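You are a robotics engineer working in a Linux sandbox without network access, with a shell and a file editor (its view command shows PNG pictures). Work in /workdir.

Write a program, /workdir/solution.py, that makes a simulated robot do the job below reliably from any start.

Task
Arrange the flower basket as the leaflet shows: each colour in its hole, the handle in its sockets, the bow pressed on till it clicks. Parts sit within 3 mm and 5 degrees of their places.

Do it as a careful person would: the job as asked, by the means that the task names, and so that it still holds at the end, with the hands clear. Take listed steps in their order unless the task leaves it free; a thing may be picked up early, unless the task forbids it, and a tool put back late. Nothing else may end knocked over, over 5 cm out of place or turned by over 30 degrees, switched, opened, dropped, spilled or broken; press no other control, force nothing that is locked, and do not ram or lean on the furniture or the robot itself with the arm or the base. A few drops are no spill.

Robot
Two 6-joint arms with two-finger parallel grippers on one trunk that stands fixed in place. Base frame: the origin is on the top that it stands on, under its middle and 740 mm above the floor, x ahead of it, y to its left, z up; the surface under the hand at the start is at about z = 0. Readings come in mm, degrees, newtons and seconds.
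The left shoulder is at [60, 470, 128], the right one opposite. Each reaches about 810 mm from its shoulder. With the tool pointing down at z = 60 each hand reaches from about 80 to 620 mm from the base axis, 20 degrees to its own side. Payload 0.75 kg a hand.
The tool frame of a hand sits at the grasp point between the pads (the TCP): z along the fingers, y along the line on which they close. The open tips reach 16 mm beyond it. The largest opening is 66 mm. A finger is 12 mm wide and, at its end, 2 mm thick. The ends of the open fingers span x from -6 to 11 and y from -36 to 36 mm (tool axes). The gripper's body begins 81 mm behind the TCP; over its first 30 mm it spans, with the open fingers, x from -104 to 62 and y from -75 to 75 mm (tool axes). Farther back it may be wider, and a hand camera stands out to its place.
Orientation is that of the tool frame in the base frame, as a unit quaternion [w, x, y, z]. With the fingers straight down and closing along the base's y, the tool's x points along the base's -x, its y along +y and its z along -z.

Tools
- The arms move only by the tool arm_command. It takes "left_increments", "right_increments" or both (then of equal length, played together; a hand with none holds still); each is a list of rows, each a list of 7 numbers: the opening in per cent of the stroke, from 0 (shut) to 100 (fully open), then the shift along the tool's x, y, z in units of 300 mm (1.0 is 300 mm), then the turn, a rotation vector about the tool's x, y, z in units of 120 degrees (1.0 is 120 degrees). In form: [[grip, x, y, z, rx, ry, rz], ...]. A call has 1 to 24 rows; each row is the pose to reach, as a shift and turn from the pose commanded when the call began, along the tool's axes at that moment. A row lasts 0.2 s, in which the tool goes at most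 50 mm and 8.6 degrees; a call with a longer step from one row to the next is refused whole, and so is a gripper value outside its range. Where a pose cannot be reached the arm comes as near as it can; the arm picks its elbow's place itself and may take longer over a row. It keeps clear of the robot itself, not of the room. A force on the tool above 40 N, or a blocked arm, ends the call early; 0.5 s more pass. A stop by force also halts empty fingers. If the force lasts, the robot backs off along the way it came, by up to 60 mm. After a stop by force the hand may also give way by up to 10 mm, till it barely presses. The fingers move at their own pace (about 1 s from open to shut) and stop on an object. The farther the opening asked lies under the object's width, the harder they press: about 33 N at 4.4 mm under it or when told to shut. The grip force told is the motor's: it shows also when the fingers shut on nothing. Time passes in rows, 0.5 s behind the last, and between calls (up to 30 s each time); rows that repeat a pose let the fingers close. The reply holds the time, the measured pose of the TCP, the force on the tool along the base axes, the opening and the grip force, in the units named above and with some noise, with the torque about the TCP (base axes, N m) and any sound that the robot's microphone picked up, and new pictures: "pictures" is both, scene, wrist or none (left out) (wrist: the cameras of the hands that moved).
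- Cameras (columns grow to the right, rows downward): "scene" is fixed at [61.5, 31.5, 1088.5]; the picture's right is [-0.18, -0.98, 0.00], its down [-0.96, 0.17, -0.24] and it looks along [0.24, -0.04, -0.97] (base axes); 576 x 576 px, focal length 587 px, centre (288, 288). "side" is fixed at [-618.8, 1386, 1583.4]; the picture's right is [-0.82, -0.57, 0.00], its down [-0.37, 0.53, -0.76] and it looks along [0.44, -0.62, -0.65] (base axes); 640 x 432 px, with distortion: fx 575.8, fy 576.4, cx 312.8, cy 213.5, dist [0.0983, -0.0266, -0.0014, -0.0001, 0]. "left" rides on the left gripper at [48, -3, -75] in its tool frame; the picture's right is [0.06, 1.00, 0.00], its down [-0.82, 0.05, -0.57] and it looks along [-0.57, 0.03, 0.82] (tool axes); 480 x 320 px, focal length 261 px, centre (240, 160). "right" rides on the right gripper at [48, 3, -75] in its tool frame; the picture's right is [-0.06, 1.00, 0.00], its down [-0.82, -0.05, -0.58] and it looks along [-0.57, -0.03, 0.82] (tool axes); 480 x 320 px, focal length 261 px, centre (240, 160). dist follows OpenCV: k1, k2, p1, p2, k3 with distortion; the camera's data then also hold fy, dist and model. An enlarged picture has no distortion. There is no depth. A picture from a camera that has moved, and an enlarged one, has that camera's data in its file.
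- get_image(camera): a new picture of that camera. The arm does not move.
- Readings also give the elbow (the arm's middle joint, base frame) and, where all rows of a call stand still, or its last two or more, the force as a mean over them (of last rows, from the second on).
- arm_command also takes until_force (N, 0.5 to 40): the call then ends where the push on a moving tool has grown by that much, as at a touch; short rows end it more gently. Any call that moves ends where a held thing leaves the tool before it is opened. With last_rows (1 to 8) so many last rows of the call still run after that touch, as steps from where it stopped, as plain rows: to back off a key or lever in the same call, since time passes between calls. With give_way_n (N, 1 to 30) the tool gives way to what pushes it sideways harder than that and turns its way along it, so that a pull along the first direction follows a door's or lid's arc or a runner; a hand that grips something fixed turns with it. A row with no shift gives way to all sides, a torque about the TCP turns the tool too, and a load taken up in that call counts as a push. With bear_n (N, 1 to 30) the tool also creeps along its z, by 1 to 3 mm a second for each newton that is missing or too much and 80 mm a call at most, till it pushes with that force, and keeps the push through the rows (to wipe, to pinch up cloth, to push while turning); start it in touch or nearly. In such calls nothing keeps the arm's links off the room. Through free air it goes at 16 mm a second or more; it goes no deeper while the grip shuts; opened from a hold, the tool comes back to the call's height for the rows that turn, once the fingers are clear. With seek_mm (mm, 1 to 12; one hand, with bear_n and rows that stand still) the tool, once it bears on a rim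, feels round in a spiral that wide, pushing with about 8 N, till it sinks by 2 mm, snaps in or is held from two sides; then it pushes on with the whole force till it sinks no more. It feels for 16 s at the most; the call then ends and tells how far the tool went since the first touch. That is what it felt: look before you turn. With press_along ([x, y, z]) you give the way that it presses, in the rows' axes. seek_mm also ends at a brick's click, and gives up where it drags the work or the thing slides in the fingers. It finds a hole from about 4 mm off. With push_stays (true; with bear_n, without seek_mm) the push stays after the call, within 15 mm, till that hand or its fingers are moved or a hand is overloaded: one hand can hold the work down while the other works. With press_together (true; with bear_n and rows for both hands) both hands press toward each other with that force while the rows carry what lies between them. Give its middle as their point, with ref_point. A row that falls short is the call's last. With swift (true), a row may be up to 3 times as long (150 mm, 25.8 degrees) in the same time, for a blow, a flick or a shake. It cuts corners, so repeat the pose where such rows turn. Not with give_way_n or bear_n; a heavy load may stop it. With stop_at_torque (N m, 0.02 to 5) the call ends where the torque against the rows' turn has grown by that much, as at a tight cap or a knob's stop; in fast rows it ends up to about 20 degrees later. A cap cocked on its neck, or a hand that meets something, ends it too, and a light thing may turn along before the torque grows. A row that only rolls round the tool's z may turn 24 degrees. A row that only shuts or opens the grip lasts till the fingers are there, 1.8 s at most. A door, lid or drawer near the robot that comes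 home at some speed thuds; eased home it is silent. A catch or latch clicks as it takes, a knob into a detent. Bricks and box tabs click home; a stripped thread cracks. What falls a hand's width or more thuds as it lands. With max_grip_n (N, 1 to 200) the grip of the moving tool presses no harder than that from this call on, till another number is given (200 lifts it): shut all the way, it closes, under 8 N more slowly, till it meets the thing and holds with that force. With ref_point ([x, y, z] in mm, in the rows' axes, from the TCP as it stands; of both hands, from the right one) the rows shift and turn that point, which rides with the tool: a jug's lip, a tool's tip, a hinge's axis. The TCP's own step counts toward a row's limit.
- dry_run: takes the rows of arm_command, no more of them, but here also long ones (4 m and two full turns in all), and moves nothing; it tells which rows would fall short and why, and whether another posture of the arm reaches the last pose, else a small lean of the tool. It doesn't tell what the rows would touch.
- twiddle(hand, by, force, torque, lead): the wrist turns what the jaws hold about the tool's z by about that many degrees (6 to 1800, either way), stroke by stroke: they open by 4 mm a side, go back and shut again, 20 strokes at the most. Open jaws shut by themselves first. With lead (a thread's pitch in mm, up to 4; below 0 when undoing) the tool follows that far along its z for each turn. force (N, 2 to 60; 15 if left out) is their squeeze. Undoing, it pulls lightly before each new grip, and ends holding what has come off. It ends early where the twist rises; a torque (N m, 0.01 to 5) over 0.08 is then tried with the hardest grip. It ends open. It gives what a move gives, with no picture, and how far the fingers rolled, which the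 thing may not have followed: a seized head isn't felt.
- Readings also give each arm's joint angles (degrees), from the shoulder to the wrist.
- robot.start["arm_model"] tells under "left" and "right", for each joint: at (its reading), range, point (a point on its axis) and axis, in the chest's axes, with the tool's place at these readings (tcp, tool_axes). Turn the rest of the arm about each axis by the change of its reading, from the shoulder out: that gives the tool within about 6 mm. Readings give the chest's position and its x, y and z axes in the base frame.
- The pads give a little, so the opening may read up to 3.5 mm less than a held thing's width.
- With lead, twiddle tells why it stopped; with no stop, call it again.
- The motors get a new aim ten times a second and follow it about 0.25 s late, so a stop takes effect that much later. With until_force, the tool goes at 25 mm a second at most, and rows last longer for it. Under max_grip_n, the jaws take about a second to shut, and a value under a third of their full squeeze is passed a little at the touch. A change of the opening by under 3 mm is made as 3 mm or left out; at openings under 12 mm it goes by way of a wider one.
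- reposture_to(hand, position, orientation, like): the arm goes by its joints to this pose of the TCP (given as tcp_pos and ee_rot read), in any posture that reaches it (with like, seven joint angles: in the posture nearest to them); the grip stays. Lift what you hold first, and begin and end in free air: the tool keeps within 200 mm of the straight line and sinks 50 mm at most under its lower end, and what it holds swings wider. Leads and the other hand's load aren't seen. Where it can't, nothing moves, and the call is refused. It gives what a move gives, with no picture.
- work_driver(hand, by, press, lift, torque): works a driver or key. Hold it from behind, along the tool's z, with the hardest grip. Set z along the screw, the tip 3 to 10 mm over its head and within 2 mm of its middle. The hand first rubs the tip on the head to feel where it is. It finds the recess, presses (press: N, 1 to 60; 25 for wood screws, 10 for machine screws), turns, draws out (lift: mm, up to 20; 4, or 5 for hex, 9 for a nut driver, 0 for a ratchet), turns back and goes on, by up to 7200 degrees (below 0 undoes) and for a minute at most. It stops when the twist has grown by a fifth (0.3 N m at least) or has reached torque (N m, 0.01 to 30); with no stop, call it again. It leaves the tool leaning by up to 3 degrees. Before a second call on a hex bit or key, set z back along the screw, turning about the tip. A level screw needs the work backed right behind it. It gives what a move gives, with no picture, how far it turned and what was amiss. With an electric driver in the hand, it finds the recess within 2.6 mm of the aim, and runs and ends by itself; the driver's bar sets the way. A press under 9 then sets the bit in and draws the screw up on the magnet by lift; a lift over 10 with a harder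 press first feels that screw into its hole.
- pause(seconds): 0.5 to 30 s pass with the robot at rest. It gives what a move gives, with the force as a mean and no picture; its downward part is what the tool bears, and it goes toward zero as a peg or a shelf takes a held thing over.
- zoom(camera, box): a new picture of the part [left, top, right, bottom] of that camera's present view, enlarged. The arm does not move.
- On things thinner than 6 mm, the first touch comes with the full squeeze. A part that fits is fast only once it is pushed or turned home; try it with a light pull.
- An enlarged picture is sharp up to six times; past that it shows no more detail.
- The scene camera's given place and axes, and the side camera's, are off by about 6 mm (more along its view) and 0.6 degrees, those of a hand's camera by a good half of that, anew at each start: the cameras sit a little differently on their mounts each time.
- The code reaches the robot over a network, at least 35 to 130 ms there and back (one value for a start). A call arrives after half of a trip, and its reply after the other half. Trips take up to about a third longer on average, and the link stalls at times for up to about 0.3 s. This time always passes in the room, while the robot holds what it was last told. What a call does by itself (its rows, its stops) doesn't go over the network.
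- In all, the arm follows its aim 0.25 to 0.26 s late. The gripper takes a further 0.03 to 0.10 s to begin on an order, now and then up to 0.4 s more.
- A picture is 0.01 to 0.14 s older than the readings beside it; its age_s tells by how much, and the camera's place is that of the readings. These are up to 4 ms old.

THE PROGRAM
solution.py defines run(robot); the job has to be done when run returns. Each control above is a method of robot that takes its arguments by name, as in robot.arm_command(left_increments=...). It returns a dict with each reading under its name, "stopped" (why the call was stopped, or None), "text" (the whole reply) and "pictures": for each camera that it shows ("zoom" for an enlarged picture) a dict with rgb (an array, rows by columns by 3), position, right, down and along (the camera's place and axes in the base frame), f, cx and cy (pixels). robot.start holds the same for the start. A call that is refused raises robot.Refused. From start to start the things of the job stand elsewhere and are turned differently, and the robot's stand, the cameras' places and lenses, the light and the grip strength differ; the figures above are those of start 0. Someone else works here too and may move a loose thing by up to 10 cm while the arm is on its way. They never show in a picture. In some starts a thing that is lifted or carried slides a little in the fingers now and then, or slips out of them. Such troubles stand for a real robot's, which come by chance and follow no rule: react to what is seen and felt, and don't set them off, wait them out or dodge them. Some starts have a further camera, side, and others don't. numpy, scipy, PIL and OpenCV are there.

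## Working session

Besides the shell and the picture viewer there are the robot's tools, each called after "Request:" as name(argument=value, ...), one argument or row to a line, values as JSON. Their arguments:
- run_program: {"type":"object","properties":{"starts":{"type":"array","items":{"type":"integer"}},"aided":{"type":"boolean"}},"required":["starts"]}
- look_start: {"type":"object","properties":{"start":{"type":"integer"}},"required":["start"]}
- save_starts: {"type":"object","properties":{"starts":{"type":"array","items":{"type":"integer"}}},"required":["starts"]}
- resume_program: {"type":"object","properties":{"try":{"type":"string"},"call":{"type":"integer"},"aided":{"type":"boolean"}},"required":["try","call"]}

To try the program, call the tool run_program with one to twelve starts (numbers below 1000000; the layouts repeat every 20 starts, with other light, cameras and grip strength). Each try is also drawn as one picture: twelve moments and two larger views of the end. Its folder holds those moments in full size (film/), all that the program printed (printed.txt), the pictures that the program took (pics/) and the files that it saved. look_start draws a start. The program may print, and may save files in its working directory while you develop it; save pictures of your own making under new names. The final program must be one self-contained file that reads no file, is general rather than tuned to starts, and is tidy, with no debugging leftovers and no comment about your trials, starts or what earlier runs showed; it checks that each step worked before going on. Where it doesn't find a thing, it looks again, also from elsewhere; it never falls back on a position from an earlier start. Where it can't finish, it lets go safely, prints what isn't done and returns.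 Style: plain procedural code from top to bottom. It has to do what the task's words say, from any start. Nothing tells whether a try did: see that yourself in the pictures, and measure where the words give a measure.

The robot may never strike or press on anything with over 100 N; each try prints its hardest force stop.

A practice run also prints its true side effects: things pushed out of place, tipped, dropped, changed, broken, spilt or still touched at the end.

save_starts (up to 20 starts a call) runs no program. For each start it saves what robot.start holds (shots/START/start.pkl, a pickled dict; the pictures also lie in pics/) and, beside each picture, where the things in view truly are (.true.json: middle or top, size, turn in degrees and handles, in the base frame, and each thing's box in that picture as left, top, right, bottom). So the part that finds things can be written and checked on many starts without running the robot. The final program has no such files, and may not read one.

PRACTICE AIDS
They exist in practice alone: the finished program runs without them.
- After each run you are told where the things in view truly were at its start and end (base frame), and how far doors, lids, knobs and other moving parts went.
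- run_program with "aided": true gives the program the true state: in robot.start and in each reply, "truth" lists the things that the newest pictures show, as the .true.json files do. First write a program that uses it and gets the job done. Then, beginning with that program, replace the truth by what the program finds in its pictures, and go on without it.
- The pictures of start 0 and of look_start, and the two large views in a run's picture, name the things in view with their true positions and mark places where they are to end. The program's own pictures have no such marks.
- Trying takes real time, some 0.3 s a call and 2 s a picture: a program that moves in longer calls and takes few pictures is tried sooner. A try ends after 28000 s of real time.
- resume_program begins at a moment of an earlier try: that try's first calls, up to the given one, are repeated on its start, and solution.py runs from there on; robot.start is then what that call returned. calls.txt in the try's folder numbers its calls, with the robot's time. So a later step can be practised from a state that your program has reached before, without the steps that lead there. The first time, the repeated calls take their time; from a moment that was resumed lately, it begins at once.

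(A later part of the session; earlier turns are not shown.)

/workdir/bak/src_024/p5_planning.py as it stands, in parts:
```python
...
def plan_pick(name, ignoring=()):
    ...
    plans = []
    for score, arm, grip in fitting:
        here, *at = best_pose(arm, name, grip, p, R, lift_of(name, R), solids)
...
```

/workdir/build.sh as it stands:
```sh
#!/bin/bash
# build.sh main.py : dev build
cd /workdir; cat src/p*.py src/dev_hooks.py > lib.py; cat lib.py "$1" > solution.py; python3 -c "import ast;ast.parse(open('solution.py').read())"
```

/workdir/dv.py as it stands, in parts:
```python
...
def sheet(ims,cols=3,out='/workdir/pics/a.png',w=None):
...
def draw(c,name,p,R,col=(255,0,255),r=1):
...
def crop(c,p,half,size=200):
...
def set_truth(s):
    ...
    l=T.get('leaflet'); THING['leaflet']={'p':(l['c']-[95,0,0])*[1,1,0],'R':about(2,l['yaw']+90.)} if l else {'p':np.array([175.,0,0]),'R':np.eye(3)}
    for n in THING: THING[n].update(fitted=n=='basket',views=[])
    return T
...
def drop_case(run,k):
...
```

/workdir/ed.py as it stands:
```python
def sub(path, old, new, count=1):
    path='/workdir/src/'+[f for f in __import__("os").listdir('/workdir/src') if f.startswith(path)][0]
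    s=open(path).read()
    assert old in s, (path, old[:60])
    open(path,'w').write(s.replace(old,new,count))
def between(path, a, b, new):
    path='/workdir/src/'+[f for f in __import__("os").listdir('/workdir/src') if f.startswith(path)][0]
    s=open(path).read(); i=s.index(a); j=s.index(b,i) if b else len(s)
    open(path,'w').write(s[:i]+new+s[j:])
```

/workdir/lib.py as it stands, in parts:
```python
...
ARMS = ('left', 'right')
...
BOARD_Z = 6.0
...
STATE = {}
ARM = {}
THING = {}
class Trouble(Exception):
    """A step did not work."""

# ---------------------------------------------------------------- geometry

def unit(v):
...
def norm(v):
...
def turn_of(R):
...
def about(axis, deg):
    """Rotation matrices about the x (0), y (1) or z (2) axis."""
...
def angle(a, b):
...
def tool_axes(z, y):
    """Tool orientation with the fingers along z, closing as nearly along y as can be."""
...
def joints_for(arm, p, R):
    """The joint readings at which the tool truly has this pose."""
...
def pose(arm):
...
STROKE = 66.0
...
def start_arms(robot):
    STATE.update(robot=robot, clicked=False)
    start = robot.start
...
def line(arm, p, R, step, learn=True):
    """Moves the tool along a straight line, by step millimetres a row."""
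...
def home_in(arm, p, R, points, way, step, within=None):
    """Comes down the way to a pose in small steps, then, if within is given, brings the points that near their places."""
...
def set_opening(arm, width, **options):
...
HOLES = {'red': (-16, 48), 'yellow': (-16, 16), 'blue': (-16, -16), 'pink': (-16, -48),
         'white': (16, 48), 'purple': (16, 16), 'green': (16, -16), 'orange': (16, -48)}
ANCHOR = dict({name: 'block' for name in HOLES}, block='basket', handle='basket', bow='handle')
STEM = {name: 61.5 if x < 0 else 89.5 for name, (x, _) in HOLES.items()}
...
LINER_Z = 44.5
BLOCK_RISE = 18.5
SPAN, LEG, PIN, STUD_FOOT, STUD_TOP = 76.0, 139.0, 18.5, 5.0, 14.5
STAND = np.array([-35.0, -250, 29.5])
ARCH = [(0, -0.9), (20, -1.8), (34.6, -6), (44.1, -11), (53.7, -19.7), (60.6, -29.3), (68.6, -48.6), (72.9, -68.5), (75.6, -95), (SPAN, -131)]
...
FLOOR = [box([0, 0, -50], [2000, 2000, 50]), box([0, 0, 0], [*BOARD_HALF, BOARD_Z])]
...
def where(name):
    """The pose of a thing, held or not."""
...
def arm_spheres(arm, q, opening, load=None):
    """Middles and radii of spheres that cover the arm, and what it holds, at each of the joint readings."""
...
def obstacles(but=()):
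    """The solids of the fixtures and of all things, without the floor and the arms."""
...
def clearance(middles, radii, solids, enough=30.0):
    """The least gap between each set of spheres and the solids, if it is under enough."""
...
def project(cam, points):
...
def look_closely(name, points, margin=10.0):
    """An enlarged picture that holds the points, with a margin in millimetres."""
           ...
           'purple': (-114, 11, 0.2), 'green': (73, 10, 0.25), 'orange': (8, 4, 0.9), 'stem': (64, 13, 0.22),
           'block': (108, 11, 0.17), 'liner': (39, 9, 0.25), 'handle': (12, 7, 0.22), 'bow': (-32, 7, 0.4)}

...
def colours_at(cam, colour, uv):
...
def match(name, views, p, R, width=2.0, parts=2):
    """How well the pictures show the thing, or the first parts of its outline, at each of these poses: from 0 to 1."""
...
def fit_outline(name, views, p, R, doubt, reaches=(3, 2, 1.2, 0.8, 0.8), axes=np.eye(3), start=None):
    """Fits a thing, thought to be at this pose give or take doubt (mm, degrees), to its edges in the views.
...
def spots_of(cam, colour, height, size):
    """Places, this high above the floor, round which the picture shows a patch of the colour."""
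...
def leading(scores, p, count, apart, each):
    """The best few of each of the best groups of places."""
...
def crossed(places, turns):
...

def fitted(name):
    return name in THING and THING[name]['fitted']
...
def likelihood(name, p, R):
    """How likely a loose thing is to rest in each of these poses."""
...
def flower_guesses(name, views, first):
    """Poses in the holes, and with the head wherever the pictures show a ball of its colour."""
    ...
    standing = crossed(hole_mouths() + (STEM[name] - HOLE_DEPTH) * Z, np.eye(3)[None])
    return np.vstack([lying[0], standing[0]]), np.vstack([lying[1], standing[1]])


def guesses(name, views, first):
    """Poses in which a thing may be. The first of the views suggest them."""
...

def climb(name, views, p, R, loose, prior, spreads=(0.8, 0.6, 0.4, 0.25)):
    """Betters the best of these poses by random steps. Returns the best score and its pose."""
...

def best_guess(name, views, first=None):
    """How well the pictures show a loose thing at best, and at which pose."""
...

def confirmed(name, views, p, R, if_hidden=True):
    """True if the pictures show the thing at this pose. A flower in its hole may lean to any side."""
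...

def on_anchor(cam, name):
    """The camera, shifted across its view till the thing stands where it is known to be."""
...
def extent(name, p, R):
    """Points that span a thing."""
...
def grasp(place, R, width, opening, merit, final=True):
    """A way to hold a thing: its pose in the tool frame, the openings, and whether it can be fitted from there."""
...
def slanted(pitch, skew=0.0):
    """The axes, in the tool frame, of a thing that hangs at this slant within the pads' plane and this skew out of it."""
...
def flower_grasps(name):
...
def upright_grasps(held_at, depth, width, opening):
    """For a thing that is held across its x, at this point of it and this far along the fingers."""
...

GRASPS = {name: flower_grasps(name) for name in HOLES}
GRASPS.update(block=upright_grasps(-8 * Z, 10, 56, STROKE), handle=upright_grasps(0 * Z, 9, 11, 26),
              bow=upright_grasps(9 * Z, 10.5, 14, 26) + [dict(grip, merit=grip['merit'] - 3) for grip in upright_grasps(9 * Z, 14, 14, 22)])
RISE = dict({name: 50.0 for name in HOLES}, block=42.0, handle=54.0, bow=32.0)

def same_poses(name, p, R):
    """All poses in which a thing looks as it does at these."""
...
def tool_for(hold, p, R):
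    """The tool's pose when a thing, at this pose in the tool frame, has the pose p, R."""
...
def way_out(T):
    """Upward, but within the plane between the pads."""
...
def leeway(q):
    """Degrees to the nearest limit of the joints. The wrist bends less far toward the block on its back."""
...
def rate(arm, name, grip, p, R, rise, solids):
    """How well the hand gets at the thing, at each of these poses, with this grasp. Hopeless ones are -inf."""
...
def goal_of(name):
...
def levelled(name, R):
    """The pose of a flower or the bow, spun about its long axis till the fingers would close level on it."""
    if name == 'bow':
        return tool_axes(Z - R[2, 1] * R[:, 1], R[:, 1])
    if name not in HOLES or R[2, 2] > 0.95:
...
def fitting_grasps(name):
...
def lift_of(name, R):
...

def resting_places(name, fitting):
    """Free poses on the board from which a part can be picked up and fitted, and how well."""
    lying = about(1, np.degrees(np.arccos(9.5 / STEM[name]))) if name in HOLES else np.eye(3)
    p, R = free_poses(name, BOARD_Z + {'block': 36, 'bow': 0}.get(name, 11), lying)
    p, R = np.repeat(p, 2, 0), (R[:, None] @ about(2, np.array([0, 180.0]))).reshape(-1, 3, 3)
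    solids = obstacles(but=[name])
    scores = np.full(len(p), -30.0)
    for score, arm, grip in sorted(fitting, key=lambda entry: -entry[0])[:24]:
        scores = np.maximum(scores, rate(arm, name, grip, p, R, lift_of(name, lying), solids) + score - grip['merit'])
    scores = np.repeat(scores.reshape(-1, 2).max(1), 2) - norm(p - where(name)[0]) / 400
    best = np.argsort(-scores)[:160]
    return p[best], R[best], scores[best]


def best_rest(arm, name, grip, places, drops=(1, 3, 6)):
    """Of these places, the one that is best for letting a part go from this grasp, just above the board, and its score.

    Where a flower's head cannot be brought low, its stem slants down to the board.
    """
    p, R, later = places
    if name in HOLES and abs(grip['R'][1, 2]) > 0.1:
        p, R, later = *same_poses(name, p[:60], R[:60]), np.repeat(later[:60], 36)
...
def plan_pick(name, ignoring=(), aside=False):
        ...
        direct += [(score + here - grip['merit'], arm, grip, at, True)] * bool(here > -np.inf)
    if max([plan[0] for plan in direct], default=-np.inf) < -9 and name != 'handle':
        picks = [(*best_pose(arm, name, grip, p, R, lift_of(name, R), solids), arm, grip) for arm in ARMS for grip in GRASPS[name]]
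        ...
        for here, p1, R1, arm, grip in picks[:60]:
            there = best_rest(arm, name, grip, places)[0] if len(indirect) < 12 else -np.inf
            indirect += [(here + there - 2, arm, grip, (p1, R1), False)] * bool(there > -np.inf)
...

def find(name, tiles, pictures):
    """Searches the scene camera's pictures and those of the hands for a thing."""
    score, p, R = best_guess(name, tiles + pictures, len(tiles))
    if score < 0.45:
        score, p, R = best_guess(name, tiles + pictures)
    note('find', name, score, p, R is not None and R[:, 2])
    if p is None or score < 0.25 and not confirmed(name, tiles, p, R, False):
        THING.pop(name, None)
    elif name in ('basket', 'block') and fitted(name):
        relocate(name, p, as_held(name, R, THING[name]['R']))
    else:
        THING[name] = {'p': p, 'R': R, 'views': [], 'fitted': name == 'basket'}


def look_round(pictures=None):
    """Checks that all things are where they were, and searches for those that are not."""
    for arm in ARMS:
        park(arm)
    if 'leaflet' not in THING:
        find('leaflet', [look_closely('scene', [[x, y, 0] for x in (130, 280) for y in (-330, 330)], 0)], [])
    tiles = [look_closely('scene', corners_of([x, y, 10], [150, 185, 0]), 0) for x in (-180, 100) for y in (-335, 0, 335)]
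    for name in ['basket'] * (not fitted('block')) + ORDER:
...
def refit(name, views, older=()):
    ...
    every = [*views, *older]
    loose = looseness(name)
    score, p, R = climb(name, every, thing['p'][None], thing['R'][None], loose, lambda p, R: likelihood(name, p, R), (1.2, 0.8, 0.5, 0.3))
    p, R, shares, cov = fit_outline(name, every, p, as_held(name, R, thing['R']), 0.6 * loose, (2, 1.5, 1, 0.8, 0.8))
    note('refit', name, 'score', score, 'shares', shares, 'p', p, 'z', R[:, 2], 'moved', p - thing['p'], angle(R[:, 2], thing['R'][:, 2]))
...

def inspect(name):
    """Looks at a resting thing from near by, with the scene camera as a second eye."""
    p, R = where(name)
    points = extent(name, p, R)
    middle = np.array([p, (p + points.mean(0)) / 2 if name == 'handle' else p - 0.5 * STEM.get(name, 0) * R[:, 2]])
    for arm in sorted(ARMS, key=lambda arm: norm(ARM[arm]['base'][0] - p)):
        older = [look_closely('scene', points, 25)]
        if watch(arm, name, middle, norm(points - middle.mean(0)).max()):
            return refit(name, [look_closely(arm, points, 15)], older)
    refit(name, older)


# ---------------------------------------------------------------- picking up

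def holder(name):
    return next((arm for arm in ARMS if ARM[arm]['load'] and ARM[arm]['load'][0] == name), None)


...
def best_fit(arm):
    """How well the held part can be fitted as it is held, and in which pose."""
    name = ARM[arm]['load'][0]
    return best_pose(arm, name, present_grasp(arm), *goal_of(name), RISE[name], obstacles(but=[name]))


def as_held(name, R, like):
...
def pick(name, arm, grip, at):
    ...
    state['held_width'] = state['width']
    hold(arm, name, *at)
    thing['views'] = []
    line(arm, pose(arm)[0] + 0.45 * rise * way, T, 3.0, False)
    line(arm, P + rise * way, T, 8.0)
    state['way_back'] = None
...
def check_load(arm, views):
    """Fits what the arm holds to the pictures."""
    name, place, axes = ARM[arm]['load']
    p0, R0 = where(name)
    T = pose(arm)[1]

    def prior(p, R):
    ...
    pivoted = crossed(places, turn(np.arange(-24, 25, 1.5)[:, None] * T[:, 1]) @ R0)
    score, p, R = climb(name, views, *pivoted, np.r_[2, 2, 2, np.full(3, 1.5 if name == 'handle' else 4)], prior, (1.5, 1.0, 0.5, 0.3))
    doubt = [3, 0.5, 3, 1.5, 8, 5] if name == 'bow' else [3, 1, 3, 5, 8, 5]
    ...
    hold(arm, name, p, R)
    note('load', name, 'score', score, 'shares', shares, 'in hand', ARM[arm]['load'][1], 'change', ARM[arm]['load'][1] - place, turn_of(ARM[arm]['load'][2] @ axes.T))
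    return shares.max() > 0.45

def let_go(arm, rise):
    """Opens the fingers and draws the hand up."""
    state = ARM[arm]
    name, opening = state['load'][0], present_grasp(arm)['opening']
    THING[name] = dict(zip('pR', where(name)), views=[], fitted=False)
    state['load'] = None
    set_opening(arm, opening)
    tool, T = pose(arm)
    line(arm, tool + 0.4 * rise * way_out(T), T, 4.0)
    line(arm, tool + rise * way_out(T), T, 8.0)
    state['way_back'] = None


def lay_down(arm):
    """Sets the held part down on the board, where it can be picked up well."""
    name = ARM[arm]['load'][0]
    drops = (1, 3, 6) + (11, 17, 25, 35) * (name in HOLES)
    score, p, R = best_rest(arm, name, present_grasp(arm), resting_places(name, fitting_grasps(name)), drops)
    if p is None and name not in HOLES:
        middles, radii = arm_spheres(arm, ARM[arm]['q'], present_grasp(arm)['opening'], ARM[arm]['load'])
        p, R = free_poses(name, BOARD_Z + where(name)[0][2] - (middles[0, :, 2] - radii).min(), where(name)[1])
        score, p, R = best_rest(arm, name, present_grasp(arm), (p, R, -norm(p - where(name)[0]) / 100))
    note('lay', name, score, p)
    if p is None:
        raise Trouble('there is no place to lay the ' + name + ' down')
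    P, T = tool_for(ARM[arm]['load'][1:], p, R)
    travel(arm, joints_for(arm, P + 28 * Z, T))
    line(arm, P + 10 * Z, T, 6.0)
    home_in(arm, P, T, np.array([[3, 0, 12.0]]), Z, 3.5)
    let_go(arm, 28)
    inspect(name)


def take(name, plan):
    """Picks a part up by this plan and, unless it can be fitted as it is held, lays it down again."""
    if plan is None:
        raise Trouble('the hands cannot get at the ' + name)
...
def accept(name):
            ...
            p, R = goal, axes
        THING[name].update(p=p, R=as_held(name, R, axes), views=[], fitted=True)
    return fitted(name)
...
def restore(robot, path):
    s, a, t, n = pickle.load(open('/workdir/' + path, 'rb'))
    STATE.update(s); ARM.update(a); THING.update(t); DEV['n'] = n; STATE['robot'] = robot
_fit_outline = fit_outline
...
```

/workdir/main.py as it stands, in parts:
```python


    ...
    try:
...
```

```bash
cd /workdir && rm -rf bak/src_pre_drop && cp -r src bak/src_pre_drop && python3 - <<'E'
from ed import *
sub('p4', "'block': (108, 11, 0.17), 'liner': (39, 9, 0.25), 'handle': (12, 7, 0.22), 'bow': (-32, 7, 0.4)}",
 "'block': (108, 11, 0.17), 'liner': (39, 9, 0.25), 'handle': (12, 7, 0.22), 'cane': (12, 4, 0.66), 'bow': (-32, 7, 0.4)}")
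between('p4', 'def guesses(name, views, first):', 'def climb(', '''def level_guesses(name, cam):
    """The few poses that suit a picture best if the thing lies level. The handle does so on its side."""
    colour, height, size = {'block': ('block', 36, 44), 'basket': ('liner', LINER_Z - BOARD_Z, 56), 'bow': ('bow', 8, 7),
                            'handle': ('cane', 5, 4)}[name]
    if name == 'block' and fitted(name):
        height += LINER_Z - BOARD_Z - BLOCK_RISE + 1
    spots = spots_of(cam, colour, height, size) - 8 * Z * (name == 'bow')
    turns = about(2, np.arange(0, 360, 4.0)) @ about(1, 90.0) if name == 'handle' else about(2, np.arange(-90, 90, 4.0))
    p, R = crossed(spots[::len(spots) // 800 + 1], turns)
    best = leading(match(name, [cam], p, R), p, 4, 15, 8)
    return p[best], R[best]


def fallen_guesses(name, cam):
    """Poses that suit a picture if the part has fallen, and lies rolled over or on top of something."""
    middle, rolls, pitches = {'block': (0, range(-30, 31, 10), (-9, 0, 9)), 'bow': (8, range(0, 180, 30), range(-40, 41, 20)),
                              'handle': (-30, range(-30, 31, 10), (-10, 0, 10))}[name]
    tips = np.array([about(0, pitch) @ about(1, roll) for roll in rolls for pitch in pitches])
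    p, R = level_guesses(name, cam)
    p, R = np.repeat(p + middle * R[..., 2], len(tips), 0), (R[:, None] @ tips).reshape(-1, 3, 3)
    p -= middle * R[..., 2]
    best = leading(match(name, [cam], p, R), p, 3, 15, 6)
    sight = (cam['p'] - p[best]) / (cam['p'] - p[best])[:, 2:]
    return joined([(p[best] + rise * sight, R[best]) for rise in range(0, 130, 5)])


def guesses(name, views, first):
    """Poses in which a thing usually is. The first of the views suggest them."""
    if name in HOLES:
        return flower_guesses(name, views, first)
    if name == 'leaflet':
        places = np.array([[x, y, 0.0] for x in range(140, 240, 3) for y in range(-180, 181, 4)])
        return crossed(places, about(2, np.arange(-6, 6.1, 1.5)))
    if name == 'handle':
        R = about(1, np.arange(-9, 9.1, 0.5))
        return STAND + LEG * R[..., 2], R
    return joined([level_guesses(name, cam) for cam in views[:first]])


def looseness(name, fallen=False):
    """How far, in millimetres and degrees, a thing that rests may lie from a guess."""
    kinds = {'leaflet': [3, 3, 0.1, 0.1, 0.1, 1], 'handle': [3, 1, 1, 0.5, 1.5, 0.5], 'basket': [3, 3, 0.1, 0.1, 0.1, 2],
             'block': [3, 3, 0.7, 1, 1, 3], 'bow': [3, 3, 2, 6, 6, 5]}
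    if fallen:
        kinds = {'handle': [3, 3, 3, 2.5, 2.5, 2], 'block': [3, 3, 3, 4, 4, 2], 'bow': [2, 2, 3, 10, 10, 8]}
    return np.array(kinds.get(name, [2.5, 2.5, 2, 6, 6, 6]))


''')
sub('p4', '''def fitted(name):''', '''def joined(poses):
    return np.vstack([p for p, _ in poses]), np.vstack([R for _, R in poses])


def fitted(name):''')
sub('p4', '''    return np.vstack([lying[0], standing[0]]), np.vstack([lying[1], standing[1]])''', '''    return joined([lying, standing])''')
between('p4', 'def best_guess(', 'def confirmed(', '''def best_guess(name, views, first=None, fallen=False):
    """How well the pictures show a loose thing at best, and at which pose."""
    poses = [fallen_guesses(name, cam) for cam in views[:first]] if fallen else [guesses(name, views, first)]
    known = [where(name)] if name in THING else []
    p, R = joined(poses + [(place, axes[None]) for place, axes in known + ([goal_of(name)] if fitted(ANCHOR.get(name)) else [])])
    if not len(p):
        return 0.0, None, None
    spreads = (1.2, 1.0, 0.8) * fallen + (0.8, 0.6, 0.4, 0.25)
    return climb(name, views, p, R, looseness(name, fallen), lambda p, R: likelihood(name, p, R), spreads)


''')
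sub('p4', "def climb(name, views, p, R, loose, prior, spreads=(0.8, 0.6, 0.4, 0.25)):", "def climb(name, views, p, R, loose, prior, spreads):")
E
./build.sh main.py; cat > t44.py <<'E'
from dv import *
import sys
cases=[('030_start0',1),('030_start3',3),('030_start5',1),('030_start7',2),('030_start8',1),('030_start4',2),('030_start0',2),('030_start3',4),('030_start7',3),('030_start3',5),('030_start5',4),('030_start2',6),('030_start0',3),('030_start7',4),('030_start6',6),('030_start8',4)]
ims=[]
for run,k in cases:
    name,(c,yaw,tilt),tiles,hands=drop_case(run,k)
    if name in THING: del THING[name]
    t0=time.time(); a=best_guess(name,tiles+hands,len(tiles)); t1=time.time(); b=best_guess(name,tiles+hands,len(tiles),True); t2=time.time()
    mid={'bow':8,'block':-18,'handle':-71.5}[name]
    f=lambda r:'%.2f %s tilt %.0f'%(r[0],r[1]+mid*r[2][:,2]-c,angle(r[2][:,2],Z)) if r[1] is not None else 'none'
    print(run,k,name,'true tilt',tilt,len(hands),'| usual',f(a),'%.0fs'%(t1-t0),'| fallen',f(b),'%.0fs'%(t2-t1), [len(spots_of(t,'cane',5,4)) for t in tiles] if name=='handle' else '',flush=True)
    t=max(tiles,key=lambda t:-norm(project(t,c)-np.array(t['rgb'].shape[1::-1])/2))
    im=crop(t,c,45 if name=='bow' else 120,300); im['id']=run[4:]+' k%d'%k; im['tag']='%s %d'%(name,tilt)
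    if b[1] is not None: draw(im,name,b[1],b[2],(0,255,255))
    ims.append(im)
sheet(ims,4)
E
python3 t44.py
```

```text
030_start0 1 bow true tilt 171 20 | usual 0.78 [ 0.13 -0.09 -1.52] tilt 9 3s | fallen 0.81 [0.11 0.45 0.7 ] tilt 165 4s 
030_start3 3 bow true tilt 180 20 | usual 0.86 [-0.85  0.71 -0.61] tilt 8 3s | fallen 0.85 [-0.45  0.43  0.21] tilt 8 5s 
030_start5 1 bow true tilt 180 20 | usual 0.69 [0.11 0.9  0.76] tilt 3 4s | fallen 0.68 [-0.06  0.67  0.07] tilt 3 7s 
030_start7 2 bow true tilt 45 20 | usual 0.70 [ 0.75 -0.38 -1.41] tilt 14 3s | fallen 0.78 [ 0.81  0.17 -0.16] tilt 140 6s 
030_start8 1 bow true tilt 88 20 | usual 0.39 [ -1.38  -5.03 -18.19] tilt 19 3s | fallen 0.74 [0.57 0.6  3.59] tilt 89 6s 
030_start4 2 bow true tilt 0 0 | usual 0.76 [-1.19 -0.63  2.7 ] tilt 2 1s | fallen 0.76 [ 1.69  0.09 -4.67] tilt 136 2s 
030_start0 2 block true tilt 19 20 | usual 0.26 [ 13.62  -0.01 -29.84] tilt 2 3s | fallen 0.84 [-1.11  0.24  0.24] tilt 19 4s 
030_start3 4 block true tilt 19 20 | usual 0.66 [-5.63  1.23 -7.46] tilt 1 3s | fallen 0.97 [-1.23  0.72 -1.32] tilt 16 3s 
030_start7 3 block true tilt 20 20 | usual 0.61 [ 4.39 -0.87 -7.57] tilt 1 3s | fallen 0.92 [-0.92  0.17 -0.06] tilt 21 4s 
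030_start3 5 handle true tilt 117 20 | usual 0.33 [-132.4  -250.88   55.38] tilt 2 2s | fallen 0.90 [-0.2   0.61  0.7 ] tilt 116 17s [200, 264, 113, 1103, 908, 861]
030_start5 4 handle true tilt 114 20 | usual 0.32 [-135.31 -253.46   59.02] tilt 1 2s | fallen 0.87 [ 1.05 -0.31  0.26] tilt 113 17s [174, 296, 19, 1101, 1037, 229]
030_start2 6 handle true tilt 5 20 | usual 0.59 [ 0.08  4.19 -8.15] tilt 2 2s | fallen 0.74 [ 0.16 -0.07 -1.17] tilt 6 25s [605, 503, 309, 2032, 1458, 1500]
030_start0 3 handle true tilt 0 20 | usual 0.66 [ 0.47 -0.44  1.39] tilt 0 2s | fallen 0.52 [ 51.02 273.01 -36.98] tilt 97 20s [372, 267, 68, 1833, 909, 1483]
030_start7 4 handle true tilt 0 20 | usual 0.74 [0.19 0.56 1.34] tilt 2 2s | fallen 0.74 [-0.86 -0.65  1.53] tilt 3 24s [546, 455, 90, 1555, 1254, 731]
030_start6 6 handle true tilt 0 20 | usual 0.61 [-0.59  0.85 -0.38] tilt 1 2s | fallen 0.50 [ 54.42 271.66 -39.08] tilt 96 26s [1933, 865, 466, 2806, 1353, 1566]
030_start8 4 handle true tilt 0 20 | usual 0.63 [-0.37 -0.6   1.82] tilt 0 2s | fallen 0.50 [ 52.8  226.98 -33.33] tilt 99 23s [1874, 549, 69, 2541, 1304, 924]
```

View /workdir/pics/a.png

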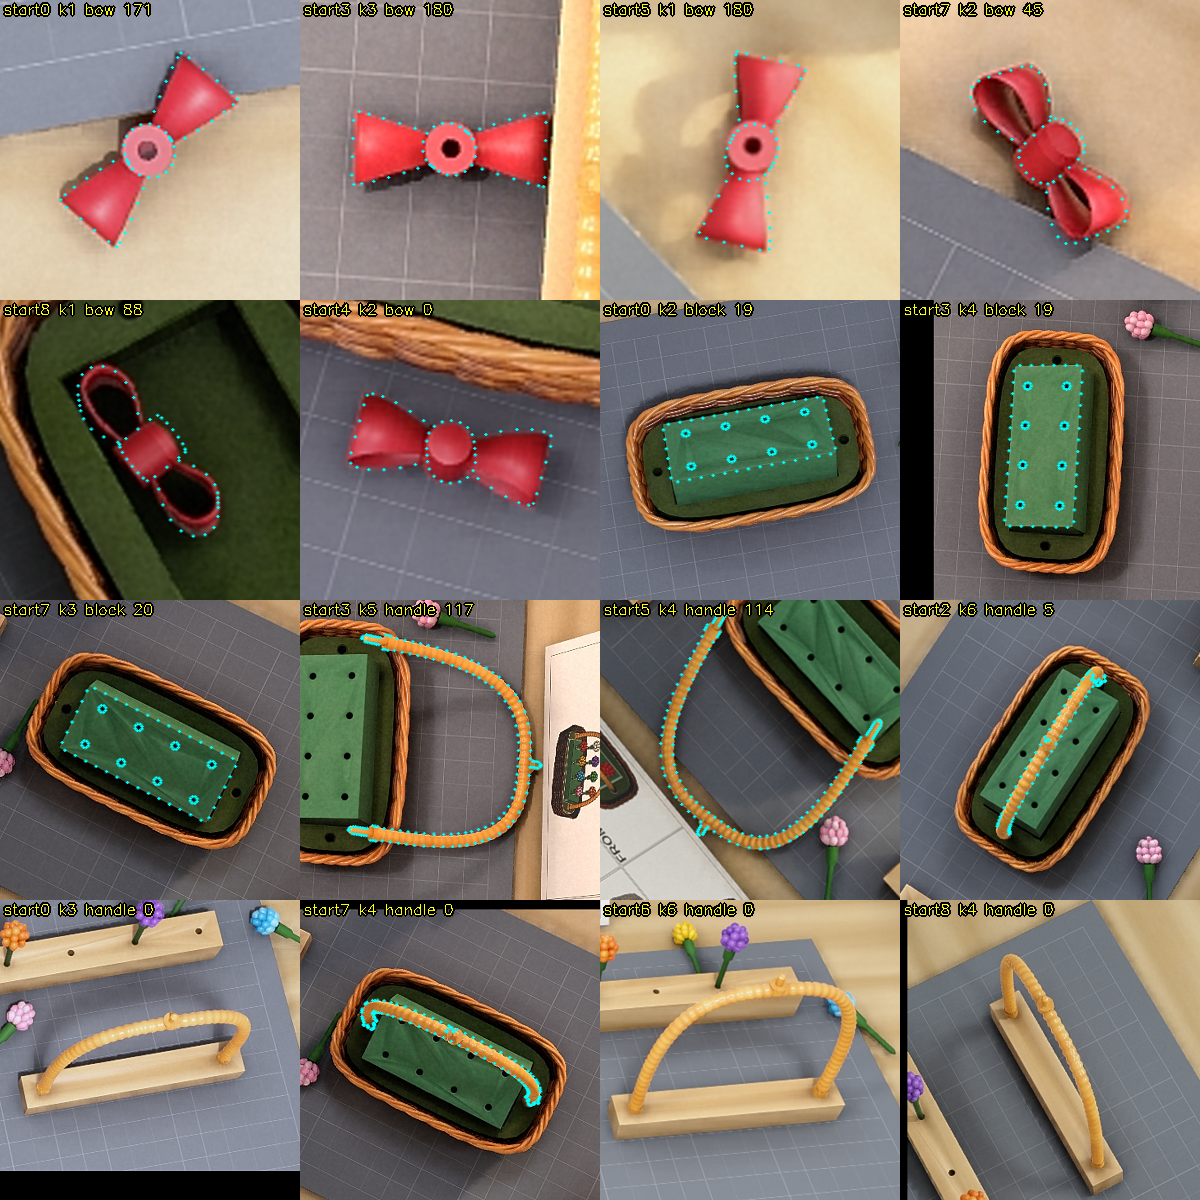

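```bash
cd /workdir && python3 - <<'E'
from ed import *
# seeing
sub('p4', 'def on_anchor(cam, name):', '''def right_way_up(views, p, R):
    """The bow has nearly the same outline upside down. Returns the pose that has its socket where the pictures show it."""
    spokes = about(2, np.arange(0, 360, 45.0))[..., 0] @ R.T
    votes = 0.0
    for cam, (height, side) in itertools.product(views, ((0, -1), (14, 1))):
        end = p + height * R[:, 2]
        facing = side * unit(cam['p'] - end) @ R[:, 2]
        middle, ring = colours_at(cam, 'bow', project(cam, np.array([end + 1.2 * spokes, end + 5 * spokes])))
        if facing > 0.4 and np.median(ring[:, 3]) > 0.3:
            votes += side * facing * (1 if middle[:, 0].min() < 0.8 * np.median(ring[:, 0]) else -1)
    return (p + 16 * R[:, 2], R @ about(1, 180.0)) if votes > 0 else (p, R)


def on_anchor(cam, name):''')
# planning
sub('p5', '''GRASPS = {name: flower_grasps(name) for name in HOLES}
GRASPS.update(block=upright_grasps(-8 * Z, 10, 56, STROKE), handle=upright_grasps(0 * Z, 9, 11, 26),
              bow=upright_grasps(9 * Z, 10.5, 14, 26) + [dict(grip, merit=grip['merit'] - 3) for grip in upright_grasps(9 * Z, 14, 14, 22)])
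''', '''def handle_grasps():
    """Across its top or, for a handle that lies, across a leg."""
    grasps = upright_grasps(0 * Z, 9, 11, 26)
    for k, pitch, spin, depth in itertools.product((5, 6, 7), range(-125, 126, 10), (0, 180), (10, 15)):
        rising = np.r_[0, np.subtract(ARCH[k - 1], ARCH[k + 1])]
        R = about(2, spin) @ slanted(pitch) @ tool_axes(rising, Y).T
        if abs(pitch) >= 35:
            grasps.append(grasp([3, 0, depth] - R @ np.r_[0, ARCH[k]], R, 11, 24, -8 - depth / 2.5, abs(pitch) < 90))
    return grasps


def bow_grasps():
    """Across its knot or, to roll it over, from end to end."""
    grasps = upright_grasps(9 * Z, 10.5, 14, 26) + [dict(grip, merit=grip['merit'] - 3) for grip in upright_grasps(9 * Z, 14, 14, 22)]
    return grasps + [grasp([3, 0, 12] - 8.6 * R[:, 2], R, 57.5, STROKE, -4, False) for R in slanted(np.arange(-180, 180, 10.0))]


GRASPS = {name: flower_grasps(name) for name in HOLES}
GRASPS.update(block=upright_grasps(-8 * Z, 10, 56, STROKE), handle=handle_grasps(), bow=bow_grasps())
''')
sub('p5', '''    if name == 'bow':
        return tool_axes(Z - R[2, 1] * R[:, 1], R[:, 1])''', '''    if name == 'bow' and R[2, 2] > 0 and abs(R[2, 0]) < 0.4:
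        return tool_axes(Z - R[2, 1] * R[:, 1], R[:, 1])''')
between('p5', 'def resting_places(', 'def best_rest(', '''def resting_places(name, fitting):
    """Free poses on the board from which a part can be picked up and fitted, and how well. The bow may rest halfway, on its side."""
    if name in HOLES:
        rests = [(11, np.degrees(np.arccos(9.5 / STEM[name])))]
    else:
        rests = {'block': [(36, 0)], 'handle': [(5.5, 90)], 'bow': [(0, 0), (11, 90)]}[name]
    solids = obstacles(but=[name])
    places = []
    for height, roll in rests:
        p, R = free_poses(name, BOARD_Z + height, about(1, roll))
        p, R = np.repeat(p, 2, 0), (R[:, None] @ about(2, np.array([0, 180.0]))).reshape(-1, 3, 3)
        scores = np.full(len(p), -45.0)
        for score, arm, grip in spread_of(fitting):
            scores = np.maximum(scores, rate(arm, grip, p, R, lift_of(name, about(1, roll)), solids) + score - grip['merit'])
        scores = np.repeat(scores.reshape(-1, 2).max(1), 2) - norm(p - where(name)[0]) / 400
        best = np.argsort(-scores)[:160]
        places.append((p[best], R[best], scores[best]))
    return [np.concatenate(column) for column in zip(*places)]


''')
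E
grep -n "rate(" src/*.py
```

```text
src/p3_camera.py:308:        for age, view in enumerate(reversed(state['views'])):
src/p4_seeing.py:133:        for i, cam in enumerate(views):
src/p4_seeing.py:135:            for k, (colour, rough, points) in enumerate(outlines[i]):
src/p5_planning.py:78:def rate(arm, name, grip, p, R, rise, solids):
src/p5_planning.py:102:    scores = rate(arm, name, grip, p, R, rise, solids)
src/p5_planning.py:262:            scores = np.maximum(scores, rate(arm, grip, p, R, lift_of(name, about(1, roll)), solids) + score - grip['merit'])
src/p5_planning.py:282:        scores = rate(arm, name, grip, p + drop * Z, slanting, 25.0, solids) + later - grip['merit'] - drop / 2
src/p6_skills.py:362:        if rate(arm, name, present_grasp(arm), goal[None], as_held(name, axes, where(name)[1])[None], depth, obstacles(but=[name]))[0] == -np.inf:
```

```bash
cd /workdir && python3 - <<'E'
from ed import *
sub('p5','in spread_of(fitting):','in fitting:')
sub('p5','def rate(arm, name, grip,','def rate(arm, grip,')
sub('p5','scores = rate(arm, name, grip, p, R, rise, solids)','scores = rate(arm, grip, p, R, rise, solids)')
sub('p5','scores = rate(arm, name, grip, p + drop','scores = rate(arm, grip, p + drop')
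sub('p6','''        if rate(arm, name, present_grasp(arm), goal[None], as_held(name, axes, where(name)[1])[None], depth, obstacles(but=[name]))[0] == -np.inf:
''','''        upright = as_held(name, axes, where(name)[1])
        if rate(arm, present_grasp(arm), goal[None], upright[None], depth, obstacles(but=[name]))[0] == -np.inf:
''')
sub('p5','''    if max([plan[0] for plan in direct], default=-np.inf) < -9 and name != 'handle':''','''    if not direct or name != 'handle' and max(plan[0] for plan in direct) < -9:''')
sub('p5','''if len(indirect) < 12 else -np.inf''','''if len(indirect) < (12 if name in HOLES else 60) else -np.inf''')
# skills
between('p6','def find(name, tiles, pictures):','def look_round(','''def find(name, tiles, pictures):
    """Searches the scene camera's pictures and those of the hands for a thing. One that has been in a hand may have fallen."""
    score, p, R = best_guess(name, tiles + pictures, len(tiles))
    if score < 0.45:
        score, p, R = best_guess(name, tiles + pictures)
    fallen = name in STATE['handled'] and name not in HOLES and not (name == 'bow' and STATE['clicked'])
    if fallen:
        tipped = best_guess(name, tiles + pictures, len(tiles), True)
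        note('fallen', name, score, tipped[0])
        fallen = tipped[0] > score + 0.03 or name == 'bow'
        score, p, R = tipped if tipped[0] > score + 0.03 else (score, p, R)
    note('find', name, score, p, R is not None and R[:, 2])
    if p is None or score < 0.25 and not confirmed(name, tiles, p, R, False):
        THING.pop(name, None)
    elif name in ('basket', 'block') and fitted(name):
        relocate(name, p, as_held(name, R, THING[name]['R']))
    else:
        THING[name] = {'p': p, 'R': R, 'views': [], 'fitted': name == 'basket', 'fallen': fallen}


''')
sub('p6','''    loose = looseness(name)
''','''    loose = looseness(name, thing['fallen'])
''')
sub('p6','p, R, shares, cov = fit_outline(name, every','p, R, shares, _ = fit_outline(name, every')
between('p6','def inspect(name):','# ------','''def inspect(name):
    """Looks at a resting thing from near by, with the scene camera as a second eye."""
    p, R = where(name)
    points = extent(name, p, R)
    middle = np.array([p, (p + points.mean(0)) / 2 if name == 'handle' else p - 0.5 * STEM.get(name, 0) * R[:, 2]])
    views = []
    for arm in sorted(ARMS, key=lambda arm: norm(ARM[arm]['base'][0] - p)):
        older = [look_closely('scene', points, 25)]
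        if watch(arm, name, middle, norm(points - middle.mean(0)).max()):
            views = [look_closely(arm, points, 15)]
            break
    refit(name, views, older) if views else refit(name, older)
    if name == 'bow' and THING[name]['fallen']:
        relocate(name, *right_way_up(views + older, *where(name)))


''')
sub('p6','''    hold(arm, name, *at)
    thing['views'] = []
''','''    hold(arm, name, *at)
    thing['views'] = []
    STATE['handled'].add(name)
''')
sub('p1',"STATE.update(robot=robot, clicked=False)","STATE.update(robot=robot, clicked=False, handled=set())")
between('p6','def let_go(arm, rise):','def take(name, plan):','''def let_go(arm, rise):
    """Opens the fingers and draws the hand away."""
    state = ARM[arm]
    name, opening = state['load'][0], present_grasp(arm)['opening']
    THING[name] = dict(zip('pR', where(name)), views=[], fitted=False, fallen=False)
    state['load'] = None
    set_opening(arm, opening)
    tool, T = pose(arm)
    way = -T[:, 2] if name == 'handle' and abs(T[:, 1] @ THING[name]['R'][:, 0]) < 0.5 else way_out(T)
    line(arm, tool + 0.4 * rise * way, T, 4.0)
    line(arm, tool + rise * way, T, 8.0)
    state['way_back'] = None


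def lay_down(arm):
    """Sets the held part down on the board, where it can be picked up well."""
    name = ARM[arm]['load'][0]
    drops = (1, 3, 6) + (11, 17, 25, 35) * (name in HOLES)
    _, p, R = best_rest(arm, name, present_grasp(arm), resting_places(name, fitting_grasps(name)), drops)
    if p is None and name not in HOLES:
        middles, radii = arm_spheres(arm, ARM[arm]['q'], present_grasp(arm)['opening'], ARM[arm]['load'])
        p, R = free_poses(name, BOARD_Z + where(name)[0][2] - (middles[0, :, 2] - radii).min(), where(name)[1])
        _, p, R = best_rest(arm, name, present_grasp(arm), (p, R, -norm(p - where(name)[0]) / 100))
    note('lay', name, p, R is not None and R[:, 2])
    if p is None:
        raise Trouble('there is no place to lay the ' + name + ' down')
    P, T = tool_for(ARM[arm]['load'][1:], p, R)
    travel(arm, joints_for(arm, P + 28 * Z, T))
    line(arm, P + 10 * Z, T, 6.0)
    home_in(arm, P, T, np.array([[3, 0, 12.0]]), Z, 3.5)
    let_go(arm, 28)
    THING[name]['fallen'] = name in ('handle', 'bow')
    inspect(name)


''')
sub('p6','''    name, place, axes = ARM[arm]['load']
    p0, R0 = where(name)
    T = pose(arm)[1]
''','''    name = ARM[arm]['load'][0]
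    p0, R0 = where(name)
    T = pose(arm)[1]
''')
sub('p6','''    score, p, R = climb(name, views, *pivoted,''','''    _, p, R = climb(name, views, *pivoted,''')
sub('p6',"""    note('load', name, 'score', score, 'shares', shares, 'in hand', ARM[arm]['load'][1], 'change', ARM[arm]['load'][1] - place, turn_of(ARM[arm]['load'][2] @ axes.T))""",
"""    note('load', name, 'shares', shares, 'in hand', ARM[arm]['load'][1], 'change', (p - p0) @ T, turn_of(R @ R0.T) @ T)""")
sub('p6',"THING[name].update(p=p, R=as_held(name, R, axes), views=[], fitted=True)","THING[name].update(p=p, R=as_held(name, R, axes), views=[], fitted=True, fallen=False)")
sub('dev_hooks',"STATE.update(s); ARM.update(a); THING.update(t);","[x.setdefault('fallen', False) for x in t.values()]; s.setdefault('handled', set()); STATE.update(s); ARM.update(a); THING.update(t);")
E
sed -i "s/for n in THING: THING\[n\].update(fitted=n=='basket',views=\[\])/for n in THING: THING[n].update(fitted=n=='basket',views=[],fallen=False)/" dv.py
grep -n "THING\[.*\] = " src/p*.py; ./build.sh main.py; cat > t45.py <<'E'
from dv import *
import lib,sys
cases=[('030_start0',1),('030_start3',3),('030_start5',1),('030_start7',2),('030_start8',1),('030_start4',2),('030_start0',2),('030_start3',4),('030_start7',3),('030_start3',5),('030_start5',4),('030_start2',6)]
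for run,k in cases:
    THING.clear()
    name,(c,yaw,tilt),tiles,hands=drop_case(run,k)
    THING.pop(name,None); STATE['handled']={name}
    if name=='handle': THING['block']={'p':np.array([0,0,63.]),'R':np.eye(3),'fitted':True}
    if name=='bow': 
        THING['handle']={'p':np.array([0,0,184.5]),'R':np.eye(3),'fitted':True}
    bc=confirmed('basket',tiles,*where('basket'))
    find(name,tiles,hands)
    p,R=where(name)
    if name=='bow': relocate(name,*right_way_up(tiles,p,R))
    p,R=where(name); t0=time.time()
    plan=plan_pick(name)
    print(run,k,name,'true tilt',tilt,'basket',bc,'tilt %.0f'%angle(R[:,2],Z),THING[name]['fallen'],plan and (round(plan[0],1),plan[1],plan[2]['p'],plan[2]['R'][:,2],plan[2]['width'],plan[4],'lean %.0f'%angle(tool_for((plan[2]['p'],plan[2]['R']),*plan[3])[1][:,2],-Z)),'%.0fs'%(time.time()-t0),flush=True)
E
python3 t45.py
```

```text
src/p6_skills.py:98:        THING[name] = {'p': p, 'R': R, 'views': [], 'fitted': name == 'basket', 'fallen': fallen}
src/p6_skills.py:235:    THING[name] = dict(zip('pR', where(name)), views=[], fitted=False, fallen=False)
src/p6_skills.py:262:    THING[name]['fallen'] = name in ('handle', 'bow')
030_start0 1 bow true tilt 171 basket True tilt 171 True None 0s
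030_start3 3 bow true tilt 180 basket True tilt 172 True None 0s
030_start5 1 bow true tilt 180 basket True tilt 177 True None 9s
030_start7 2 bow true tilt 45 basket True tilt 40 True None 0s
030_start8 1 bow true tilt 88 basket True tilt 89 True None 0s
030_start4 2 bow true tilt 0 basket True tilt 2 True (np.float64(-12.3), 'right', array([ 1.51,  0.  , 20.47]), array([ 0.17, -0.  , -0.98]), 57.5, False, 'lean 10') 10s
030_start0 2 block true tilt 19 basket True tilt 19 True None 0s
030_start3 4 block true tilt 19 basket False tilt 16 True (np.float64(-8.7), 'left', array([ 3., -0.,  2.]), array([ 0., -0., -1.]), 56, True, 'lean 16') 0s
030_start7 3 block true tilt 20 basket True tilt 21 True None 0s
030_start3 5 handle true tilt 117 basket False tilt 116 True (np.float64(-40.6), 'left', array([-72.93, -61.87,  35.35]), array([-0.96,  0.15,  0.26]), 11, False, 'lean 12') 3s
030_start5 4 handle true tilt 114 basket True tilt 113 True (np.float64(-40.9), 'left', array([-61.39, -61.87,  60.09]), array([-0.81,  0.15,  0.57]), 11, False, 'lean 11') 3s
030_start2 6 handle true tilt 5 basket False tilt 6 True (np.float64(-2.9), 'right', array([3., 0., 9.]), array([-0.34, -0.  , -0.94]), 11, True, 'lean 26') 2s
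```

```bash
cd /workdir && cat > t46.py <<'E'
from dv import *
import lib,sys,os
cases=[('030_start0',1),('030_start3',3),('030_start5',1),('030_start7',2),('030_start0',2),('030_start7',3),('030_start3',5),('030_start5',4)]
def setup(run,k):
    THING.clear()
    name,(c,yaw,tilt),tiles,hands=drop_case(run,k)
    THING.pop(name,None); STATE['handled']={name}
    if name=='handle': THING['block']={'p':np.array([0,0,63.]),'R':np.eye(3),'fitted':True}
    if name=='bow': THING['handle']={'p':np.array([0,0,184.5]),'R':np.eye(3),'fitted':True}
    if name!='block':
        THING['block']={'p':np.array([0,0,63.]),'R':np.eye(3),'fitted':True}
        for n in HOLES: THING[n]=dict(zip('pR',goal_of(n)),fitted=True)
    f='/tmp/fc_%s_%d.pkl'%(run,k)
    if not os.path.exists(f):
        find(name,tiles,hands)
        if name=='bow': relocate(name,*right_way_up(tiles,*where(name)))
        pickle.dump(THING[name],open(f,'wb'))
    THING[name]=pickle.load(open(f,'rb'))
    return name,c
if __name__=='__main__':
  for run,k in cases:
    name,c=setup(run,k)
    p,R=where(name); print(run,k,name,p,'true c',c,'y',R[:,1],'z',R[:,2])
    solids=obstacles(but=[name])
    rows=[]
    for arm in ARMS:
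        for g in GRASPS[name]:
            if name=='bow' and g['width']<50: continue
            pp,RR=same_poses(name,p,levelled(name,R))
            P,T=tool_for((g['p'],g['R']),pp,RR)
            for i in range(2):
                lean=angle(T[i,:,2],-Z)
                if lean>60: continue
                q=joints_for(arm,P[i]+np.array([0,.3,.6,1])[:,None]*lift_of(name,R)*way_out(T[i]),T[i])
                if leeway(q).min()<2: continue
                m,r=arm_spheres(arm,q,g['opening'])
                rows.append((arm,round(lean),round(leeway(q).min()),round(clearance(m[:1],r,FLOOR)[0],1),round(clearance(m,np.where(r>0,r+3,0),solids).min(),1)))
    rows.sort(key=lambda r:-min(r[3],r[4]))
    print('   ',len(rows),[tuple(map(lambda x:x if isinstance(x,str) else float(x),r)) for r in rows[:8]])
E
python3 t46.py
```

```text
030_start0 1 bow [-163.02  -61.58   17.38] true c [-162.  -62.   11.] y [-0.63  0.76 -0.14] z [ 0.14 -0.06 -0.99]
    38 [('left', 9.0, 22.0, -0.7, 30.0), ('right', 9.0, 28.0, -0.7, 30.0), ('left', 9.0, 22.0, -0.8, 30.0), ('right', 9.0, 37.0, -0.8, 30.0), ('left', 10.0, 25.0, -0.9, 30.0), ('left', 10.0, 25.0, -0.9, 30.0), ('right', 10.0, 22.0, -0.9, 30.0), ('right', 10.0, 32.0, -0.9, 30.0)]
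030_start3 3 bow [ -80.32 -239.28   21.31] true c [ -79. -241.   14.] y [1.   0.07 0.05] z [ 0.06 -0.13 -0.99]
    24 [('right', 18.0, 48.0, -0.6, -8.5), ('right', 18.0, 15.0, -0.7, -8.6), ('right', 28.0, 10.0, -1.2, -8.7), ('right', 8.0, 21.0, -0.0, -8.8), ('right', 8.0, 41.0, 0.0, -8.9), ('right', 4.0, 31.0, 0.4, -9.1), ('right', 13.0, 23.0, -0.4, -9.2), ('right', 4.0, 31.0, 0.4, -9.2)]
030_start5 1 bow [-191.32  -14.94   16.75] true c [-191.  -16.    8.] y [0.82 0.57 0.03] z [ 0.05 -0.02 -1.  ]
    36 [('left', 3.0, 16.0, 2.3, 30.0), ('left', 3.0, 28.0, 2.3, 30.0), ('right', 3.0, 31.0, 2.3, 30.0), ('right', 3.0, 29.0, 2.3, 30.0), ('left', 8.0, 22.0, 2.0, 30.0), ('right', 8.0, 36.0, 2.0, 30.0), ('left', 8.0, 13.0, 1.9, 30.0), ('right', 8.0, 35.0, 1.9, 30.0)]
030_start7 2 bow [-161.76  -69.5     4.73] true c [-167.  -67.   11.] y [0.52 0.85 0.01] z [-0.55  0.33  0.76]
    38 [('left', 20.0, 25.0, 1.1, 30.0), ('left', 10.0, 22.0, 1.1, 27.3), ('right', 20.0, 30.0, 1.1, 30.0), ('right', 10.0, 37.0, 1.1, 27.3), ('left', 0.0, 15.0, 1.0, 30.0), ('left', 10.0, 21.0, 1.0, 30.0), ('left', 0.0, 17.0, 1.0, 30.0), ('right', 0.0, 39.0, 1.0, 30.0)]
030_start0 2 block [ 6.77  0.29 71.25] true c [ 2.  0. 54.] y [-0.01  1.    0.  ] z [0.33 0.   0.95]
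    30 [('left', 21.0, 3.0, 30.0, 1.0), ('left', 21.0, 8.0, 30.0, 0.9), ('left', 24.0, 12.0, 30.0, 0.7), ('right', 24.0, 11.0, 30.0, 0.7), ('left', 24.0, 17.0, 30.0, 0.6), ('right', 24.0, 14.0, 30.0, 0.6), ('left', 27.0, 20.0, 30.0, 0.5), ('right', 27.0, 19.0, 30.0, 0.5)]
030_start7 3 block [ 6.64  0.12 70.7 ] true c [ 1.  0. 54.] y [ 0.01  1.   -0.  ] z [ 0.36 -0.    0.93]
    27 [('left', 26.0, 4.0, 30.0, -0.9), ('left', 26.0, 10.0, 30.0, -1.0), ('right', 26.0, 4.0, 30.0, -1.0), ('left', 29.0, 12.0, 30.0, -1.1), ('right', 29.0, 9.0, 30.0, -1.1), ('left', 29.0, 17.0, 30.0, -1.2), ('right', 29.0, 15.0, 30.0, -1.2), ('left', 33.0, 21.0, 30.0, -1.4)]
030_start3 5 handle [154.98   0.78  10.19] true c [91.  1. 41.] y [ 0.01  1.   -0.01] z [ 0.9  -0.01 -0.44]
    56 [('left', 12.0, 6.0, 30.0, 27.4), ('left', 4.0, 22.0, 30.0, 23.3), ('left', 12.0, 7.0, 25.2, 23.3), ('right', 7.0, 13.0, 23.2, 24.1), ('right', 12.0, 22.0, 22.4, 26.6), ('left', 4.0, 22.0, 26.0, 21.8), ('left', 8.0, 15.0, 21.4, 25.2), ('left', 13.0, 27.0, 20.6, 27.8)]
030_start5 4 handle [164.82  18.28   8.94] true c [100.   3.  37.] y [-0.19  0.98  0.12] z [ 0.89  0.22 -0.4 ]
    38 [('left', 1.0, 15.0, 28.7, 24.3), ('left', 1.0, 15.0, 23.7, 23.6), ('left', 4.0, 13.0, 19.1, 20.9), ('left', 12.0, 21.0, 18.3, 30.0), ('right', 11.0, 16.0, 17.3, 24.1), ('right', 11.0, 12.0, 17.3, 28.7), ('left', 4.0, 10.0, 19.1, 17.0), ('right', 16.0, 23.0, 16.5, 27.1)]
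```

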